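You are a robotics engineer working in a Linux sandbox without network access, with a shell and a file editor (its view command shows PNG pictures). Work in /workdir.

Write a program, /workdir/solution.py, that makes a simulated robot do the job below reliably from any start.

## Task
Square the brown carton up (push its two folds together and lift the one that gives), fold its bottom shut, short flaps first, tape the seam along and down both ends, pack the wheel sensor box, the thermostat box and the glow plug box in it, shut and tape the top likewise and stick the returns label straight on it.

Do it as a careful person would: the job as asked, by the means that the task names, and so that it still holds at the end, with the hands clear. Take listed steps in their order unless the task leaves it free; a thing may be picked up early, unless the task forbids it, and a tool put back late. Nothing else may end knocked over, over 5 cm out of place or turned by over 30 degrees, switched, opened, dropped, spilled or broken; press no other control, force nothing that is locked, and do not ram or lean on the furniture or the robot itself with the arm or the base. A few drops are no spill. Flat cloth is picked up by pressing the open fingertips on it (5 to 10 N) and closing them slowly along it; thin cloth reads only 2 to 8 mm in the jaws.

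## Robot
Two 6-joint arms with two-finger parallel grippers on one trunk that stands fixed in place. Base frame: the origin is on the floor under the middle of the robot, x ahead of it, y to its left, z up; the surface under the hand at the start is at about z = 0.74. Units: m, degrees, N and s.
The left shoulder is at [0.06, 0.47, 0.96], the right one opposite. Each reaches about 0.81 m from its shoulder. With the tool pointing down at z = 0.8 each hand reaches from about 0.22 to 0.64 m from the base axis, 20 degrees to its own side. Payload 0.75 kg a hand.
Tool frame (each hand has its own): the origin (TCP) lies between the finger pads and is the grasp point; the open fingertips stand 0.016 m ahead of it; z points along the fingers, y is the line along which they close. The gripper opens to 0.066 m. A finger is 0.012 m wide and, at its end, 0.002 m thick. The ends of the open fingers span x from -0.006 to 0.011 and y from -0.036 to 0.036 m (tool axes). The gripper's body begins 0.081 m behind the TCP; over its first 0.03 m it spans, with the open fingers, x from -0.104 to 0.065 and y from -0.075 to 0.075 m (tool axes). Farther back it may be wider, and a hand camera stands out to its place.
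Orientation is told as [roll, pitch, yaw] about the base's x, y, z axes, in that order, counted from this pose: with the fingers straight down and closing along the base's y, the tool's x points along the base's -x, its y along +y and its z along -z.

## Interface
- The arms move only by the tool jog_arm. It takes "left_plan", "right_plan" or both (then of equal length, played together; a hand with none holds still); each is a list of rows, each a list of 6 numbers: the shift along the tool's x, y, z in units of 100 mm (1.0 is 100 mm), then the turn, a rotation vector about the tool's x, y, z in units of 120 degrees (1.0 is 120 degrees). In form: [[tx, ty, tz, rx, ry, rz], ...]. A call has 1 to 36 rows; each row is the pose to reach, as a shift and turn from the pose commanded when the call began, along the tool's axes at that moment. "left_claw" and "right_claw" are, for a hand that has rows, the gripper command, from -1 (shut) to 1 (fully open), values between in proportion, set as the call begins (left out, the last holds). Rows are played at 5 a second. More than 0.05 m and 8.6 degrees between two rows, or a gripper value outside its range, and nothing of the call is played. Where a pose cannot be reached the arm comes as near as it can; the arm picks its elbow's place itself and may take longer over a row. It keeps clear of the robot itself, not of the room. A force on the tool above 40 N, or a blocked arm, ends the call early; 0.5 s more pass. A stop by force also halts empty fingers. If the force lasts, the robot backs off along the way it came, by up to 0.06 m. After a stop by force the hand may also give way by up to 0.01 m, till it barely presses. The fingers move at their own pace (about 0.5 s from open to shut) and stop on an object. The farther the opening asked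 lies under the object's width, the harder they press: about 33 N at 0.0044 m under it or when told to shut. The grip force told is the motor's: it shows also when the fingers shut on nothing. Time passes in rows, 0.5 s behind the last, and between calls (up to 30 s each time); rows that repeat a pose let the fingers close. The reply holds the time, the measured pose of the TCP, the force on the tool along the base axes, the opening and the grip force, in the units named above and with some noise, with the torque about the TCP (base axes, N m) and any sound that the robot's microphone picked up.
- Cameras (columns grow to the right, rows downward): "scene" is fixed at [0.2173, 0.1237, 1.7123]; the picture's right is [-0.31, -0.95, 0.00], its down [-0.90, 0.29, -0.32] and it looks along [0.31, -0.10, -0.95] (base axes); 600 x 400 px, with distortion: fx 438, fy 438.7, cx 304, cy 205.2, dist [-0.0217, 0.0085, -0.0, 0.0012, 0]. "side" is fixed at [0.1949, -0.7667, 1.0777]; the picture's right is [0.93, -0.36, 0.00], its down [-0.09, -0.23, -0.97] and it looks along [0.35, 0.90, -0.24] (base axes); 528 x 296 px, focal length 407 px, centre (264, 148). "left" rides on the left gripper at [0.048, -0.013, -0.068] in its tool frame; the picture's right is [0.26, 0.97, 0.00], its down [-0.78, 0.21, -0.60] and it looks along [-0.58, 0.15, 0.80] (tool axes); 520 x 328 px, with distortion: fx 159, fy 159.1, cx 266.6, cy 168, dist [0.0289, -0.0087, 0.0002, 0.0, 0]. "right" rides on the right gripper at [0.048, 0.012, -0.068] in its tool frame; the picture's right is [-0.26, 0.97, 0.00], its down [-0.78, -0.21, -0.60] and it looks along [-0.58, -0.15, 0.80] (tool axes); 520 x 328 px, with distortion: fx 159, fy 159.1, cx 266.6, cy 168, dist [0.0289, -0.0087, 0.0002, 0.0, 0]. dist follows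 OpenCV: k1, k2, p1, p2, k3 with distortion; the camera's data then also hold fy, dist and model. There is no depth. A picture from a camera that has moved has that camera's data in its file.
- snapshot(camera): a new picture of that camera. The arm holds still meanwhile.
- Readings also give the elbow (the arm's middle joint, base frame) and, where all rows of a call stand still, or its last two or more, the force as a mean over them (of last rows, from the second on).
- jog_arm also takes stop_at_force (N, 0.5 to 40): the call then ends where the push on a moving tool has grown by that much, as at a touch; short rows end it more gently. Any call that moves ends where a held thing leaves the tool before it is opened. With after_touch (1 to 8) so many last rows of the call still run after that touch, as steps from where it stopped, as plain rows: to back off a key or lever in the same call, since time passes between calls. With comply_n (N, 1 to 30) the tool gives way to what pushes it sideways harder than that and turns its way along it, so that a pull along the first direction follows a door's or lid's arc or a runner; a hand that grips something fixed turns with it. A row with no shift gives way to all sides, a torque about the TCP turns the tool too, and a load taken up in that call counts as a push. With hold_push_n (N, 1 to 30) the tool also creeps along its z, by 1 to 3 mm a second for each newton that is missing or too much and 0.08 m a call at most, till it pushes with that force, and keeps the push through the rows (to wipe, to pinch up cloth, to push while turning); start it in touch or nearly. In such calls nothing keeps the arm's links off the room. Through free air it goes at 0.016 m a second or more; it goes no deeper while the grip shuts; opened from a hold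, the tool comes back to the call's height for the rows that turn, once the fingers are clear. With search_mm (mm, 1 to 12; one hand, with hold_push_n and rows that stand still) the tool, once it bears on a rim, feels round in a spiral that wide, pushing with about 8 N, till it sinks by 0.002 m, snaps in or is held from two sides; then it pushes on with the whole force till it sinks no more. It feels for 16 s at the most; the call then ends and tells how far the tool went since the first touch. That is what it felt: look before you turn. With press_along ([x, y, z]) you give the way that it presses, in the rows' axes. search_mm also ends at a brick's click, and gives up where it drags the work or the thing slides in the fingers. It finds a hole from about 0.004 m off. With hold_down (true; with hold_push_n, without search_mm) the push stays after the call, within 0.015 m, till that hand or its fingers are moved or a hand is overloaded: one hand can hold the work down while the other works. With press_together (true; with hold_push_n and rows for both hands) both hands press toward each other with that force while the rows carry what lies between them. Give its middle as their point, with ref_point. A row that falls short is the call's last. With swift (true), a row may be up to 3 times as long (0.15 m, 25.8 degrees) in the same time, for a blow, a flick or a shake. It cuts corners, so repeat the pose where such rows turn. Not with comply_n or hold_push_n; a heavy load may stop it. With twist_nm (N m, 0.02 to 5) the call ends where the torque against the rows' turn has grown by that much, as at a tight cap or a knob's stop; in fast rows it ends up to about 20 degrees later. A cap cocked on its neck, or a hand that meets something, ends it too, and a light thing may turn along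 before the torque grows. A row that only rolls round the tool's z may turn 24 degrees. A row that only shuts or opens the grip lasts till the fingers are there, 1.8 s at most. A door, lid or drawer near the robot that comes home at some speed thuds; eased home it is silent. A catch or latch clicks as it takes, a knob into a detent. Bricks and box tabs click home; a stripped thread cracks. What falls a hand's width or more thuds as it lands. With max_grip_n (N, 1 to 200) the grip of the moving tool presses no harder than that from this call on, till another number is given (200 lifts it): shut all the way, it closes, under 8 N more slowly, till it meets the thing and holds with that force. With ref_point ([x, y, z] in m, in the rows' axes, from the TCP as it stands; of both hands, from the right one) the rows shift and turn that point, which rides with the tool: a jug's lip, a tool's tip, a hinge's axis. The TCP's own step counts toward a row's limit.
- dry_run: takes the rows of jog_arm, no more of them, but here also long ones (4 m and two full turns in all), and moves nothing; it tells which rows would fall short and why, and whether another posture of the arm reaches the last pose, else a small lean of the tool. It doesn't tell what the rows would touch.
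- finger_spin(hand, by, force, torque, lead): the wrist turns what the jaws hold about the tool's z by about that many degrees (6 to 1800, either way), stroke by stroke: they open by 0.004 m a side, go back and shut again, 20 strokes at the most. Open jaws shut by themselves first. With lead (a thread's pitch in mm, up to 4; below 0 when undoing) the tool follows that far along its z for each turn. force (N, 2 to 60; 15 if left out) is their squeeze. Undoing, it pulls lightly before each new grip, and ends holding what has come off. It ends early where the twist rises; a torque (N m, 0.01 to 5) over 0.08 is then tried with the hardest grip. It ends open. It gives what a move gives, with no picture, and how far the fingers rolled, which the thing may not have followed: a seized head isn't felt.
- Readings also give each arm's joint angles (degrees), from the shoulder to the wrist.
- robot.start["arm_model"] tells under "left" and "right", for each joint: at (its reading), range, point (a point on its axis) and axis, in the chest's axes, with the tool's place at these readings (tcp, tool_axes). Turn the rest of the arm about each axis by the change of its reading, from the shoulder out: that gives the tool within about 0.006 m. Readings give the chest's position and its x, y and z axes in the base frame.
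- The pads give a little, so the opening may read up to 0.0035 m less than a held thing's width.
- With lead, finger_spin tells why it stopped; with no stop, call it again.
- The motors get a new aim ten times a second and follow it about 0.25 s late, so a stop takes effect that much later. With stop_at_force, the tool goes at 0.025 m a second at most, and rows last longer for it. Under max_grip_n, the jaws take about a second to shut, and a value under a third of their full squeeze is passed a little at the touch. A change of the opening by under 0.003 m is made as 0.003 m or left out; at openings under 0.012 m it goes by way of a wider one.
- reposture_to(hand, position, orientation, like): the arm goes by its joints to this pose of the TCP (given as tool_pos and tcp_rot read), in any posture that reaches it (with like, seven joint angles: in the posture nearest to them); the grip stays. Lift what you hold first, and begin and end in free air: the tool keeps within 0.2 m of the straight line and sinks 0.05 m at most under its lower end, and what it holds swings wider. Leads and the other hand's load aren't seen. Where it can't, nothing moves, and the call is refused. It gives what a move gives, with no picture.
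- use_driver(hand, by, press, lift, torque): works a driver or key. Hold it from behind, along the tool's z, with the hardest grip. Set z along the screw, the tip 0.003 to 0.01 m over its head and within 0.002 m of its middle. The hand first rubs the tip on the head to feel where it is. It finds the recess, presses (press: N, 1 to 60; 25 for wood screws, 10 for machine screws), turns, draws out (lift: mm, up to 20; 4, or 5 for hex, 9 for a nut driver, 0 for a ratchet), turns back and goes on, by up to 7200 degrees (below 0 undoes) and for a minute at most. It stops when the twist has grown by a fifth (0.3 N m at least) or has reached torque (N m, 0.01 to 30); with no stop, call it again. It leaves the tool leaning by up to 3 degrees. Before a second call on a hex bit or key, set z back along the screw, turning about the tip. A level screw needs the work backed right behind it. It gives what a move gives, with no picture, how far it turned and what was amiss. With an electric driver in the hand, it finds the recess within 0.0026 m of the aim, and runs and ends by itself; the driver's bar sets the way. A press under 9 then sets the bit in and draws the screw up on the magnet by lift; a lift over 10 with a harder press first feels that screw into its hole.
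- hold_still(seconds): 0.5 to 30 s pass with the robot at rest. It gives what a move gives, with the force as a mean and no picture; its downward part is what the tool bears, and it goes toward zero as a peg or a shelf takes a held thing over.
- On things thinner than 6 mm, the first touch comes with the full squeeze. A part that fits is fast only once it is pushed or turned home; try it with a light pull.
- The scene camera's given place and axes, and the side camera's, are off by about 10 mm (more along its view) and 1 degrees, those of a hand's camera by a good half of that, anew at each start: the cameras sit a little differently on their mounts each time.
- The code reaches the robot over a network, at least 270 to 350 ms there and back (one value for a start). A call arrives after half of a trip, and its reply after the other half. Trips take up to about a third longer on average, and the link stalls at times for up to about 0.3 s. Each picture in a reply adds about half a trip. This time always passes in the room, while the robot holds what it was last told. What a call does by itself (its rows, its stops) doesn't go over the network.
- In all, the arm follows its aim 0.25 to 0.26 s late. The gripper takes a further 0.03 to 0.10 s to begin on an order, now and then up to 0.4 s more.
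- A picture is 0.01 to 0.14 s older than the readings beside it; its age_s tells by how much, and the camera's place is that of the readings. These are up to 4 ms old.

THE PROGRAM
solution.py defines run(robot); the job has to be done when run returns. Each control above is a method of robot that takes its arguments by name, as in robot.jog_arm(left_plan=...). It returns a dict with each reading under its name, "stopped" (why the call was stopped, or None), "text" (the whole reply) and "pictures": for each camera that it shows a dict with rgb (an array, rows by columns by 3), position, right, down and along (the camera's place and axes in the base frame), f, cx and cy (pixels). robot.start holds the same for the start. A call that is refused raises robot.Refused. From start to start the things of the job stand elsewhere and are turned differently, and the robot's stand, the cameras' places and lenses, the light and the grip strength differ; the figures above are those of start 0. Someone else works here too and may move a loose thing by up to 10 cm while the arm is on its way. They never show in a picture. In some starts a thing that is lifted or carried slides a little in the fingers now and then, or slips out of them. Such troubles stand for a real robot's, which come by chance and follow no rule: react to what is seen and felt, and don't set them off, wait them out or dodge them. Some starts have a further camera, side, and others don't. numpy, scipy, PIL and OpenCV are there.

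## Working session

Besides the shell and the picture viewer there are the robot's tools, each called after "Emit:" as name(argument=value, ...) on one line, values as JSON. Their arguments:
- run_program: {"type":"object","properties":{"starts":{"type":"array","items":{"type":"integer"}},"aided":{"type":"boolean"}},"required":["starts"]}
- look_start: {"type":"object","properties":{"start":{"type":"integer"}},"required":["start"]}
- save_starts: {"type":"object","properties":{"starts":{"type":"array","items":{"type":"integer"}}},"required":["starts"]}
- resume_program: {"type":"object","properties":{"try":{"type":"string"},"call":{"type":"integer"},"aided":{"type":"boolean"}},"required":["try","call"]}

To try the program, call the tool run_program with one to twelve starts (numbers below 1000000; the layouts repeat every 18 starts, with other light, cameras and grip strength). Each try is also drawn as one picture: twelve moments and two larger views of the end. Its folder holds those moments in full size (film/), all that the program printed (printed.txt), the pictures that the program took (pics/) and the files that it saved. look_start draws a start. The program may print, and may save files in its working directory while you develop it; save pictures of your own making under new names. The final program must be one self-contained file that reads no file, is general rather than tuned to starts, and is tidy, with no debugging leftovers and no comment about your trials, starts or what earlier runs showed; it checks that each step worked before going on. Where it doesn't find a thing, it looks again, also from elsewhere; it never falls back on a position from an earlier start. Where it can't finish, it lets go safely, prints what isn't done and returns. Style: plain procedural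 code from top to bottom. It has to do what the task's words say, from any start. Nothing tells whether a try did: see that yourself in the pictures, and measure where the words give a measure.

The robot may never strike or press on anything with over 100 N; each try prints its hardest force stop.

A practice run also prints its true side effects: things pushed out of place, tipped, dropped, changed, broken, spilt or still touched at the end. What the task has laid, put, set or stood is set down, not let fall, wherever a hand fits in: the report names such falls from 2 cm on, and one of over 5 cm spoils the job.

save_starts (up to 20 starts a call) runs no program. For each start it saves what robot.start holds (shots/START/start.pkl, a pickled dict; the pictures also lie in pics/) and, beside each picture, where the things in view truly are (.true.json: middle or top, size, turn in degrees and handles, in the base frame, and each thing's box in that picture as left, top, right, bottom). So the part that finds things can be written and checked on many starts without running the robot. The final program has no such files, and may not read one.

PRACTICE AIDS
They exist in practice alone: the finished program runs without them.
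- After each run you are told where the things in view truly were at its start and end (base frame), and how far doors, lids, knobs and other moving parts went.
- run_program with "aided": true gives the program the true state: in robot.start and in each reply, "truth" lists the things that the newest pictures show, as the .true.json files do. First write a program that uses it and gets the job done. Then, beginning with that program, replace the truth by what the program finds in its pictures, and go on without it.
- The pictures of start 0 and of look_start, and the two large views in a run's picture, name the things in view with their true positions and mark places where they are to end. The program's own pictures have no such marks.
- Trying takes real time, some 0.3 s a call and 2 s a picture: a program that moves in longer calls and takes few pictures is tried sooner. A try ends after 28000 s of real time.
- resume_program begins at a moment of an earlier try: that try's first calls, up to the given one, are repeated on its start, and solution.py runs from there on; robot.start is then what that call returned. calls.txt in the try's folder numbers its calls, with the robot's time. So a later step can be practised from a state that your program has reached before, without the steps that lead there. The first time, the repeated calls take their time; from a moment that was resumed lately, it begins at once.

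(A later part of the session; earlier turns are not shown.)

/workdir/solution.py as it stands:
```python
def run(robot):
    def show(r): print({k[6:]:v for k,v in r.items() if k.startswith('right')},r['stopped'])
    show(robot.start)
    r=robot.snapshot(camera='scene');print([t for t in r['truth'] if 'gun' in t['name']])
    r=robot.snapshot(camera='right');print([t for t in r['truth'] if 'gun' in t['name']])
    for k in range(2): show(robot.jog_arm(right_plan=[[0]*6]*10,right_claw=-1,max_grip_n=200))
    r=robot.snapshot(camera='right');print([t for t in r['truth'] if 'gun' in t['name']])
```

```bash
cd /workdir; ls; ls dev src; wc -l src/*; cat dev/stub.sh dev/build.sh
```

```text
__pycache__
dev
old
pics
runs
shots
solution.py
src
start0
v
dev:
__pycache__
boxes.py
build.sh
camfit.py
cl.py
e1.py
e_block.py
e_end.py
e_flaps.py
e_flip.py
e_fork.py
e_gundown.py
e_hold.py
e_label.py
e_label2.py
e_pack.py
e_pin.py
e_roll.py
e_short.py
e_square.py
e_squeeze.py
e_squeeze2.py
e_tape.py
e_top.py
e_turn.py
e_wall.py
e_yaw.py
ed.py
end.py
et.py
et2.py
h.py
ins.py
joff.py
layouts.pkl
lg.sh
lib.py
lih.py
load.py
mk.sh
mock.py
mont.py
pin.py
pm.py
putin.py
r.py
red.py
solution_119.py
stub.sh
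sv.py
t_carton.py
t_design.py
t_dims.py
t_dry.py
t_find.py
t_kin.py
t_layouts.py
t_leaf.py
t_sag.py
tails.py
tl.py
tq.py
wall2.py
wall3.py
win.py

src:
0_geometry.py
1_things.py
2_arm.py
3_sight.py
4_find.py
5_carton.py
6_seal.py
7_pack.py
8_job.py
   92 src/0_geometry.py
   96 src/1_things.py
  423 src/2_arm.py
  234 src/3_sight.py
  169 src/4_find.py
  259 src/5_carton.py
  278 src/6_seal.py
  304 src/7_pack.py
   98 src/8_job.py
 1953 total
#!/bin/bash
# stub.sh 'body of run'
printf "exec(open('/workdir/dev/r.py').read())\ndef run(robot):\n    global TRIES\n    %s\n" "$1" > /workdir/solution.py
#!/bin/bash
# concatenate src into solution.py
cd /workdir; python3 - <<'PY'
import glob
open('solution.py','w').write('\n\n\n'.join(open(f).read().strip('\n') for f in sorted(glob.glob('src/*.py')))+'\n')
PY
python3 -m py_compile solution.py && wc -l solution.py
```

```bash
cd /workdir; cat dev/r.py; cat src/8_job.py
```

```text
"""run harness: logs to log.txt, saves snapshots and checkpoints, compares estimates with the truth"""
exec(open('/workdir/dev/h.py').read())
import builtins
D.trace=();D.cams=('left','right');D.names=['carton'];D.log=None;D.save=True;D.step=0;D.tag=0
def print(*a,**k):
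    if D.mock: return builtins.print(*a,**k)
    if D.log is None: D.log=open('log.txt','w')
    builtins.print(f'[{D.n}]',*a,file=D.log,flush=True)
    if str(a[0]).startswith(('Trouble','Not done','The ')): builtins.print(f'[{D.n}]',*[str(x)[:130] for x in a])
def note(r):
    for t in r.get('truth') or []: D.truth[t['name']]=t
    if 'truth' in r: D.seen=[t['name'] for t in r['truth']]
def stack(tb=None): return '>'.join(f'{f.name}:{f.lineno}' for f in (traceback.extract_tb(tb) if tb else traceback.extract_stack()) if '/src/' in f.filename and f.name not in('call','follow','move','attempt','work_through','run','snapshot','begin_way'))
class Proxy:
    def __getattr__(s,name):
        if name in('start','Refused'): return getattr(D.robot,name)
        def f(**k):
            r=getattr(D.robot,name)(**k);D.n+=1
            if D.mock: return r
            if name=='snapshot':
                note(r);D.last=r.get('truth') or []
                if D.save:
                    c=k['camera'];p=r['pictures'][c];cv2.imwrite(f's{D.n:03d}_{c}.png',p['rgb'][:,:,::-1]);link.now.update(r)
                    pickle.dump(dict(dump(),pic={k:v for k,v in p.items() if k!='rgb'},truth=r.get('truth')),open(f's{D.n:03d}_{c}.pkl','wb'))
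            else:
                extra=[l[:330] for l in r['text'].split('\n') if not l.startswith(('time_s','left_','right_','chest','left joints','right joints','stops so far'))]
                pickle.dump((D.n,name,stack(),k,{a:b for a,b in r.items() if a not in('pictures','truth')}),open('calls.pkl','ab'))
                print('  .',stack(),*[f"{h[0]}F={fmt(r[h+'_contact_force'],1)} o={r[h+'_opening']*1000:.1f}" for h in SIDE if h+'_plan' in k],*extra)
                if any(t in stack() for t in D.trace):
                    T=[];link.now.update(r)
                    for c in D.cams: s.snapshot(camera=c);T+=D.last
                    print('     true',*[error_of(n,T).split('|')[-1] for n in D.names],*[f'{h[0]}tip={fmt(actual(h)[0]+actual(h)[1][:,2]*.016)}' for h in SIDE])
            return r
        return f
def error_of(name,truth):
    s=things[name].state
    if name=='carton':
        t=true_state(truth,s);return fs(s)+' | true '+fs(t)
    T={t['name']:t for t in truth};p,R=place(name)
    t=T.get({'label':'returns label','gun':'red tape gun'}.get(name,name))
    if name=='gun': p=p+R@GUNC
    return f"{fmt(p)} {heading(R[:,0]):.0f}"+(f" | true-est {fmt(V(*t['centre'])-p)} yaw {wrap(t['yaw']-heading(R[:,0]),90):.0f} tilt {t['tilt']}" if t else '')
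GUNC=V(.1402,.05,0)
_snapshot,_locate,_attempt,_lih,_scan,_best=snapshot,locate,attempt,look_in_hand,scan_flaps,best_posture
def snapshot(camera,*a):
    v=_snapshot(camera,*a);v.truth=getattr(D,'last',[]);return v
def locate(views,name,*a):
    t=time.process_time();ok=_locate(views,name,*a)
    if ok or 'keep_track' not in stack(): print('look',name,''.join(v.camera[0] for v in views),f'{agreement(views,name):.2f}' if ok else 'FAIL',error_of(name,sum((v.truth for v in views),[])),f'{time.process_time()-t:.0f}s')
    return ok
def scan_flaps(views,flaps):
    _scan(views,flaps);print('scan',error_of('carton',sum((v.truth for v in views),[])))
def look_in_hand(name,*a):
    s=things[name].state.copy();_lih(name,*a);d=things[name].state-s;print('in hand',name,fmt(d[:3]),fmt(d[3:6],1),error_of(name,D.truth.values()).split('|')[-1])
_share,_inside=tape_share,look_inside
def tape_share(views,a,b,facing):
    r=_share(views,a,b,facing);D.shares=getattr(D,'shares',[])[-2:]+[r]
    if facing[2] and len(views)>1: print('tape',D.shares)
    return r
def look_inside(names):
    _inside(names)
    if not D.mock:
        m,a=level_frame(true_state(D.truth.values(),things['carton'].state))
        print('inside',*[fmt(in_carton(n).mean(0)[:2])+'/'+(fmt((D.truth[n]['centre']-m)@a-Z*in_carton(n).mean(0)) if n in D.truth else '') for n in names],fmt(middle_gap()) if len(names)>1 else '')
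def best_posture(hand,poses,*a,**k):
    r=_best(hand,poses,*a,**k)
    if r[1]<-.004 and sys._getframe(1).f_code.co_name=='begin_way': print('NO POSTURE',hand,r[1]);why(hand,poses)
    return r
def cp(name):
    if not D.mock: pickle.dump(dump(),open(f'cp_{name}.pkl','wb'));print(f'== cp {name} t={link.now["time_s"]:.0f}')
def attempt(title,action):
    titles=[t for t,_ in STEPS]
    if title in titles and D.step!=titles.index(title): D.step=titles.index(title);cp(D.step)
    def traced():
        try: action()
        except Trouble as e:
            print('raised at',stack(e.__traceback__))
            if not D.mock:
                T=[];cp(f't{D.n}')
                for c in ['scene',*SIDE]+['side']*('side' in D.robot.start.get('pictures',{})): link.robot.snapshot(camera=c);T+=D.last
                if 'carton' in things: print('state',error_of('carton',T))
            raise
    return _attempt(title,traced)
def begin(robot,run=None,name=None):
    D.robot=robot;link.robot=Proxy()
    if run: restore(pickle.load(open(glob.glob(f'/workdir/runs/{run}*/cp_{name}.pkl')[0],'rb')))
    else:
        link.now.update(robot.start);note(robot.start)
        for h in SIDE: settle(h)
def go(robot,run=None,first=0,last=None,tries=4):
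    global TRIES
    TRIES=tries;begin(robot,run,first);D.step=first
    work_through(STEPS[first:last])
    if last: cp(last)
def at(robot,f):
    """take up the state saved with a snapshot"""
    D.robot=robot;link.robot=Proxy();restore(pickle.load(open(glob.glob(f'/workdir/runs/{f}_*.pkl')[0],'rb')));D.truth={}
def retry(robot,run,name,first,last=None):
    """go on after a trouble"""
    begin(robot,run,name);D.step=first;attempt('backing off',back_off)
    for job.failures in (1,2,3):
        if attempt(*STEPS[first]): return work_through(STEPS[first+1:last or first+1])
        attempt('backing off',back_off)
# ---------------------------------------------------------------- the job

def turned_states(*pitches):
    state = things["carton"].state
    return [on_bench("carton", [*state[:PITCH], pitch, *state[YAW:]]) for pitch in pitches]


def stand_bottom_up():
    seek("carton", turned_states(90, 180))
    stand_up(180)


def turn_over():
    seek("carton", turned_states(180, 270, 360))
    if things["carton"].state[PITCH] == 180:
        lay_down()
    stand_up(360)


def clear_away():
    for hand in SIDE:
        rest(hand)


TRIES = 7
STEPS = [("finding the things", survey),
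         ("squaring the carton", square_up),
         ("standing it bottom up", stand_bottom_up),
         ("folding the bottom's short flaps", fold_short_flaps),
         ("shutting and taping the bottom", seal),
         ("turning the carton over", turn_over),
         *[(f"packing the {name}", partial(pack, name)) for name in BOXES],
         ("centring the boxes", centre_boxes),
         ("folding the top's short flaps", fold_short_flaps),
         ("shutting and taping the top", seal),
         ("sticking the label on", stick_label),
         ("taking the hands clear", clear_away)]


def back_off():
    """After trouble, note what the hands have lost, take the empty ones away and put the gun back."""
    call("hold_still", seconds=2)
    for name, held in things.items():
        if held.holder and name != "label" and opening(held.holder) < 0.01:
            unhold(name)
            held.state[2:YAW] = AREAS[name][0][2:YAW]
    for hand in SIDE:
        if not len(arm[hand].held):
            withdraw(hand)
    if "gun" in things and things["gun"].holder:
        put_gun_back()


def put_back(name):
    """Set a held box or the label down where it was taken."""
    hand = things[name].holder
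    pose = compose(things[name].home, inverse(pose_of(things[name].state)))
    ways = [[shifted(pose, vec(-nearer, 0, height)) for height in (0.06, 0)] for nearer in (0, 0.02, 0.04)]
    way = roomiest(hand, ways, None, ["feeder"])
    begin_way(hand, way, None, ["feeder"])
    move({hand: way}, step=0.008)
    unhold(name)
    set_jaws([hand], opening(hand) + 0.016)
    move({hand: way[0]}, free=True)


def attempt(title, action):
    """Do something, and tell whether it worked."""
    try:
        action()
    except (Trouble, link.robot.Refused) as trouble:
        print(f"Trouble while {title}: {trouble}.")
        return False
    return True


def work_through(steps):
    for index, (title, step) in enumerate(steps):
        for job.failures in range(TRIES):
            if attempt(title, step):
                break
            if not attempt("backing off", back_off):
                attempt("backing off", back_off)
        else:
            for name in [name for name in things if things[name].holder]:
                attempt(f"putting the {name} back", put_gun_back if name == "gun" else partial(put_back, name))
            attempt("taking the hands clear", clear_away)
            print("Not done:", ", ".join(title for title, _ in steps[index:]))
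            return
    print("The carton is packed, taped and labelled.")


def run(robot):
    link.robot = robot
    link.now.update(robot.start)
    for hand in SIDE:
        settle(hand)
    work_through(STEPS)
```

```bash
cd /workdir; dev/stub.sh 'go(robot,tries=5)'; cat solution.py; cat src/6_seal.py
```

```text
exec(open('/workdir/dev/r.py').read())
def run(robot):
    global TRIES
    go(robot,tries=5)
# ---------------------------------------------------------------- folding and taping

GUN_GRIP = vec(0.182, 0.033, 0.007), spin(Z, 180)
# How far the roller runs down each end wall: on the top, not onto the bottom's strip, where the tape would tear.
TAIL = 0.047


def at_carton(spot, axes, x=0.0):
    """The tool pose with the fingertips at a spot, all in the carton's level axes."""
    return compose(level_frame(things["carton"].state), tip_at(spot, axes, x))


def fingertips(hand):
    """Where a hand's fingertips are, in the carton's level axes."""
    position, axes = compose(inverse(level_frame(things["carton"].state)), actual(hand))
    return position + axes @ vec(0.006, 0, 0.016)


def beside_flap(hinge, angle, radius, gap):
    """A spot outside a flap that is folded in by an angle."""
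    out = unit(hinge * [1, 1, 0])
    return hinge + (Z * cos(angle) - out * sin(angle)) * radius + (out * cos(angle) + Z * sin(angle)) * gap


def fold_short_flaps():
    """Fold both short flaps far in and hold them there, so that they spring back only to level."""
    def push(hand, angle, gap=0.002):
        spot = beside_flap(vec(0, END * SIDE[hand], SHORT_HINGE), angle, np.interp(angle, (90, 135), (0.06, 0.04)), gap)
        axes = pointing(-90 if hand == "left" else 60, np.interp(angle, (0, 90, 150), (55, 60, 75)))
        return at_carton(spot + X * 0.015 * (hand == "right"), axes, np.interp(angle, (30, 60), (-0.006, 0.006)))

    def plan():
        return {hand: [push(hand, 0, 0.03)] + [push(hand, angle) for angle in range(0, 161, 5)] for hand in SIDE}

    seek("carton")
    to_work()
    move(approach("carton", plan, 0, BOXES))
    call("hold_still", seconds=12)
    move({hand: [push(hand, angle) for angle in range(150, 49, -10)] + [push(hand, 40, 0.06)] for hand in SIDE}, free=True)
    state, flaps = things["carton"].state, upper_flaps()[:2]
    state[flaps] = 93
    scan_flaps(look("carton", SIDE), flaps)
    if state[flaps].min() < 84:
        raise Trouble("a short flap springs up again")


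def fold_long_flaps():
    """Fold both long flaps shut, the nearer one ahead, so that the open left hand ends up holding down both."""
    def push(hand, angle, gap=0.0):
        gap += np.interp(angle, (0, 90), (0.002, -0.003))
        if hand == "left":
            spot = beside_flap(vec(FLANK, 0, LONG_HINGE), angle, 0.063, gap) + vec(-0.024, 0.07, 0)
            return at_carton(spot - X * np.interp(angle, (40, 80), (0, slide)), pointing(-90, 50), 0.006)
        spot = beside_flap(vec(-FLANK, 0, LONG_HINGE), np.interp(angle, (0, 20, 55), (0, 20, 90)),
                           np.interp(angle, (30, 55), (0.063, 0.04)), gap + 0.004)
        return at_carton(spot + Y * 0.07, pointing(0, 45))

    def plan():
        return {hand: [shifted(push(hand, 0, 0.02), Z * 0.05), push(hand, 0, 0.02)]
                + [push(hand, angle) for angle in range(0, 91, 5)] for hand in SIDE}

    state = things["carton"].state
    # An empty carton slides a little before its unbroken creases give.
    slide = 0.012 if state[PITCH] == 180 and state[upper_flaps()[2:]].max() < 20 else 0
    set_jaws(["left"], 0.048)
    set_jaws(["right"], 0)
    move(approach("carton", plan, None))
    state[upper_flaps()] = 90
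    move({"left": push("left", 90, -0.007)}, step=0.004)
    move({"right": [push("right", 90, 0.02), push("right", 20, 0.05)]}, step=0.01, free=True)
    look("carton", SIDE)
    across, _, height = fingertips("left")
    if abs(across) > 0.02 or height > LID + 0.009:
        raise Trouble("the long flaps do not lie shut under the left hand")


def raising_path(gun, lean=0):
    """Postures that grip the lying gun and tip it up on its roller, the wrist bending in the arm's own plane."""
    start, axes = compose(gun, GUN_GRIP)
    across = unit(np.cross(Z, start - shoulder("right")))
    foot = (vec(0, 0, 0.029) - GUN_GRIP[0]) @ GUN_GRIP[1]
    way = []
    for angle in np.linspace(lean, 74, 13):
        turned = spin(across, -angle) @ axes @ spin(Z, min(35, 0.65 * angle))
        position = gun[0] + Z * (0.011 * sin(angle) - 0.029) - turned @ foot
        way.append((position - across * (across @ (position - start)), turned))
    way += [shifted(way[-1], Z * height) for height in (0.01, 0.02, 0.04, 0.06, 0.08, 0.1)]
    return postures_along("right", way, posture_near("right", way[0], vec(0, 30, 70, 0, 80, 0)))


def gun_way(gun, lean=0):
    """The way down to the lying gun's handle, with the hand leaning toward the robot."""
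    position, axes = compose(gun, GUN_GRIP)
    axes = spin(gun[1][:, 0], -lean) @ axes
    return [(position - axes[:, 2] * 0.05, axes), (position, axes)]


def take_gun():
    def plan():
        return {"right": roomiest("right", [gun_way(place("gun"), lean) for lean in range(0, 41, 8)], 0.05, ["gun"])}

    way = approach("gun", plan, 0.05)["right"]
    move({"right": way}, step=0.008)
    path = raising_path(place("gun"), norm(turn_between(way[1][1], gun_way(place("gun"))[1][1])))
    grip(["right"], 200, 0.017, 0.034)
    hold("right", "gun", 3)
    set_pose(things["gun"].state, inverse(GUN_GRIP))
    swing("right", path[:13])
    arm["right"].weight = 5
    swing("right", path[13:])
    settle("right")


def put_gun_back():
    """Lay the gun where it lay, or as near to there as the upright hand reaches."""
    homes = [shifted(things["gun"].home, -X * nearer) for nearer in np.arange(0, 0.15, 0.005)]
    home = max(homes, key=lambda home: room("right", gun_way(home), 0.05) > 0)
    path = raising_path(home)
    travel("right", path[-1])
    swing("right", path[:11:-1])
    arm["right"].weight = 3
    swing("right", path[11::-1])
    unhold("gun")
    set_pose(things["gun"].state, home)
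    things["gun"].home = None
    set_jaws(["right"], 0.045)
    move({"right": meant("right", Z * 0.06)}, free=True)
    look("gun", ["right"])


def find_gun():
    """Find the gun anew. If it has slipped from the hand near its place, drag it back there by its hub."""
    def stroke():
        here, there = (position + axes @ vec(0.1025, 0.06, -0.026) for position, axes in (place("gun"), home))
        return here, there - here, wrap(heading(home[1][:, 0]) - state[YAW])

    state, home = things["gun"].state, things["gun"].home
    seek("gun", [np.r_[state[:YAW], state[YAW] + turn] for turn in range(0, 360, 60 if home else 360)])
    for _ in range(4 if home else 0):
        _, shift, turn = stroke()
        if norm(shift) < 0.02 and abs(turn) < 22:
            things["gun"].home = None
        elif norm(shift) < 0.15:
            drag("gun", "right", 0.05, stroke)
            look("gun", ["right"])


def roller_pose(y, z, facing, pitch, gap=0.0, force=0.0, pry=0.0, skew=0.0):
    """The tool pose that has the gun's roller at a gap from, or pressing on, a spot along the seam or under it.

    facing is the way that the carton faces there, pitch that of the handle, both about the axis across the seam.
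    To press on an end wall, the hand twists further by pry, as the handle first levers the jaws apart,
    and the gun is turned about the vertical by skew, which keeps its side plate off the wall.
    """
    normal, handle = vec(0, sin(facing), cos(facing)), vec(0, cos(pitch), sin(pitch))
    roller = normal * (ROLLER + gap)
    position, axes = compose((roller, np.c_[handle, np.cross(X, handle), X]), inverse(pose_of(things["gun"].state)))
    give = normal * force * vec(0, 0.0014, 0.001)
    twist = np.cross(roller - position, normal * force) * 5 + X * pry * normal[1]
    spot = compose(level_frame(things["carton"].state), (vec(0, y, LID + z), spin(Z, skew)))
    return compose(spot, (position - give, spin(-twist) @ axes))


def guide_roller(*stops, skew=0, free=False):
    move({"right": [roller_pose(*stop, skew=skew) for stop in stops]}, step=0.006, turn=2.5, free=free)


def start_tape():
    """Press the tape's end on the right wall, harder if need be, till it unwinds. Give the twist that this took."""
    first = np.interp(link.now["right_finger_force"], (22, 33, 43), (17, 8, 4))
    for more in (0, 4, 8):
        guide = partial(guide_roller, skew=-more)
        look_in_hand("gun", ("scene", "left"))
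        guide((-WALL, -0.02, -90, 95, 0.02), (-WALL, -TAIL - 0.004, -90, 95, 0.015), (-WALL, -TAIL, -90, 95, 0.009), free=True)
        link.heard = ""
        guide(*[(-WALL, z, -90, 95, 0, 5, first + more) for z in (-TAIL, 0.03 - TAIL)])
        if "rip" in link.heard:
            return first + more
        guide((-WALL, 0.03 - TAIL, -90, 95, 0.02), free=True)
    raise Trouble("the tape does not take hold")


def end_tape(first):
    """Roll the tape down the left wall, harder if need be, and tip the gun till its blade cuts it."""
    low = -TAIL - 0.006 * (things["carton"].state[PITCH] == 180)
    for high, pitch, more in ((-0.019, 30, 0), (-0.026, 27, 4), (-0.033, 24, 8)):
        guide, pry = partial(guide_roller, skew=5 + more), first + more
        guide((WALL, high, 90, pitch, 0.006), free=True)
        link.heard = ""
        with suppress(Bump):
            guide((WALL, high, 90, pitch, -0.003), *[(WALL, z, 90, pitch, 0.002, 6, pry) for z in (high, low)])
            guide((WALL, low, 90, 34, 0.002, 5, pry))
        if "rip" in link.heard:
            break
        guide((WALL, low, 90, 30, 0.006), (WALL, high, 90, 30, 0.006))
    for pitch in (43, 50, 57, 64, 71):
        if not link.heard.endswith("snap"):
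            with suppress(Bump):
                guide((WALL, low, 90, pitch, 0.002, 5, pry))
    guide_roller((WALL, low, 90, 60, 0.024), (WALL, 0.04, 90, 63, 0.024), (-0.02, 0.05, 90, 75), free=True)


def draw_tape():
    """Roll tape up the right end, along the seam and down the left end, and cut it there."""
    def steadying_pose(height):
        return at_carton(vec(0.07, 0.06, LID + height), pointing(-152, 48), 0.006)

    begin_way("right", [roller_pose(-WALL, 0.03, -90, 95, 0.03), roller_pose(-WALL, -TAIL, -90, 95, 0.015)])
    look("carton", ["left"])
    pry = start_tape()
    guide_roller((-WALL, 0, -90, 95, 0, 5, pry), (-WALL, 0.004, -80, 92, 0.003), free=True)
    look_in_hand("gun", ("scene", "left"))
    guide_roller((-WALL, 0.003, -75, 92, 0.003), (-WALL, 0, -40, 88, 0.005), (0.012 - WALL, 0, 0, 85, 0.004),
                 (0.014 - WALL, 0, 0, 85, 0, 15), (-0.03, 0, 0, 80, 0, 15))
    move({"left": meant("left", Z * 0.03)}, free=True)
    move({"left": steadying_pose(0.02)}, jaws=0)
    move({"left": steadying_pose(-0.012)}, step=0.005)
    guide_roller((WALL, 0, 0, 78, 0, 15))
    guide_roller((WALL, 0, 45, 75), (WALL, 0, 60, 70, 0.004), free=True)
    look_in_hand("gun", ["scene"])
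    guide_roller((WALL, 0, 80, 60, 0.004), (WALL, -0.012, 90, 30, 0.004))
    end_tape(0.9 * pry)
    move({"left": meant("left", Z * 0.04)}, free=True)


def tape_share(views, start, end, facing):
    """The share of a line on the carton, given in its level axes, that is redder than the card to its sides."""
    middle, axes = level_frame(things["carton"].state)
    spots = np.linspace(start, end, 20)[:, None] + np.outer([-0.014, -0.01, 0.01, 0.014, -0.039, -0.035, 0.035, 0.039], X)
    points, taped = middle + spots @ axes.T, np.zeros(len(spots), bool)
    for view in views:
        lab = sample(view.lab, project(view, points))
        redness, uncovered = lab[..., 1] / (lab[..., 0] + 16), lab[..., 2] > 6
        card = redness[:, 4:][uncovered[:, 4:]]
        if card.size > 10 and (eye(view)[0] - points[0, 0]) @ axes @ facing > 0.02:
            taped |= (redness * uncovered)[:, :4].mean(axis=1) > np.median(card) + 0.15
    return taped.mean()


def seam_share(views):
    return tape_share(views, (0, 0.01 - WALL, LID), (0, WALL - 0.01, LID), Z)


def well_taped():
    """Look whether tape lies all along the seam and down both ends."""
    for hand, side in SIDE.items():
        ways = [[at_carton(vec(0, 0.155 * side, 0.05), pointing(-90 * side - turn, dip))]
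                for turn, dip in product((0, 15, -15), (80, 65, 95))]
        begin_way(hand, roomiest(hand, ways, 0.066, ()), 0.066, ())
    views = look("carton", SIDE)
    ends = [tape_share(views, (0, s * WALL, LID - 0.008), (0, s * WALL, LID - 0.035), s * Y) for s in (1, -1)]
    return min(seam_share(views), *ends) >= 0.9


def seal():
    """Shut the long flaps of the carton's upper end and tape them."""
    state, flaps = things["carton"].state, upper_flaps()[2:]
    if job.failures:
        clear_away()
        find_gun()
        guesses = np.tile(state, (3, 1))
        guesses[:, flaps] = [0], [52], [90]
        seek("carton", list(guesses))
        views = [snapshot("scene")]
        if seam_share(views) > 0.3:
            state[flaps] = 90
            if not things["gun"].home and well_taped():
                return
        else:
            state[flaps] = 40
            scan_flaps(views, flaps)
        to_work()
    fold_long_flaps()
    take_gun()
    draw_tape()
    put_gun_back()
    if not well_taped():
        raise Trouble("the tape does not lie all along the seam and down both ends")
```

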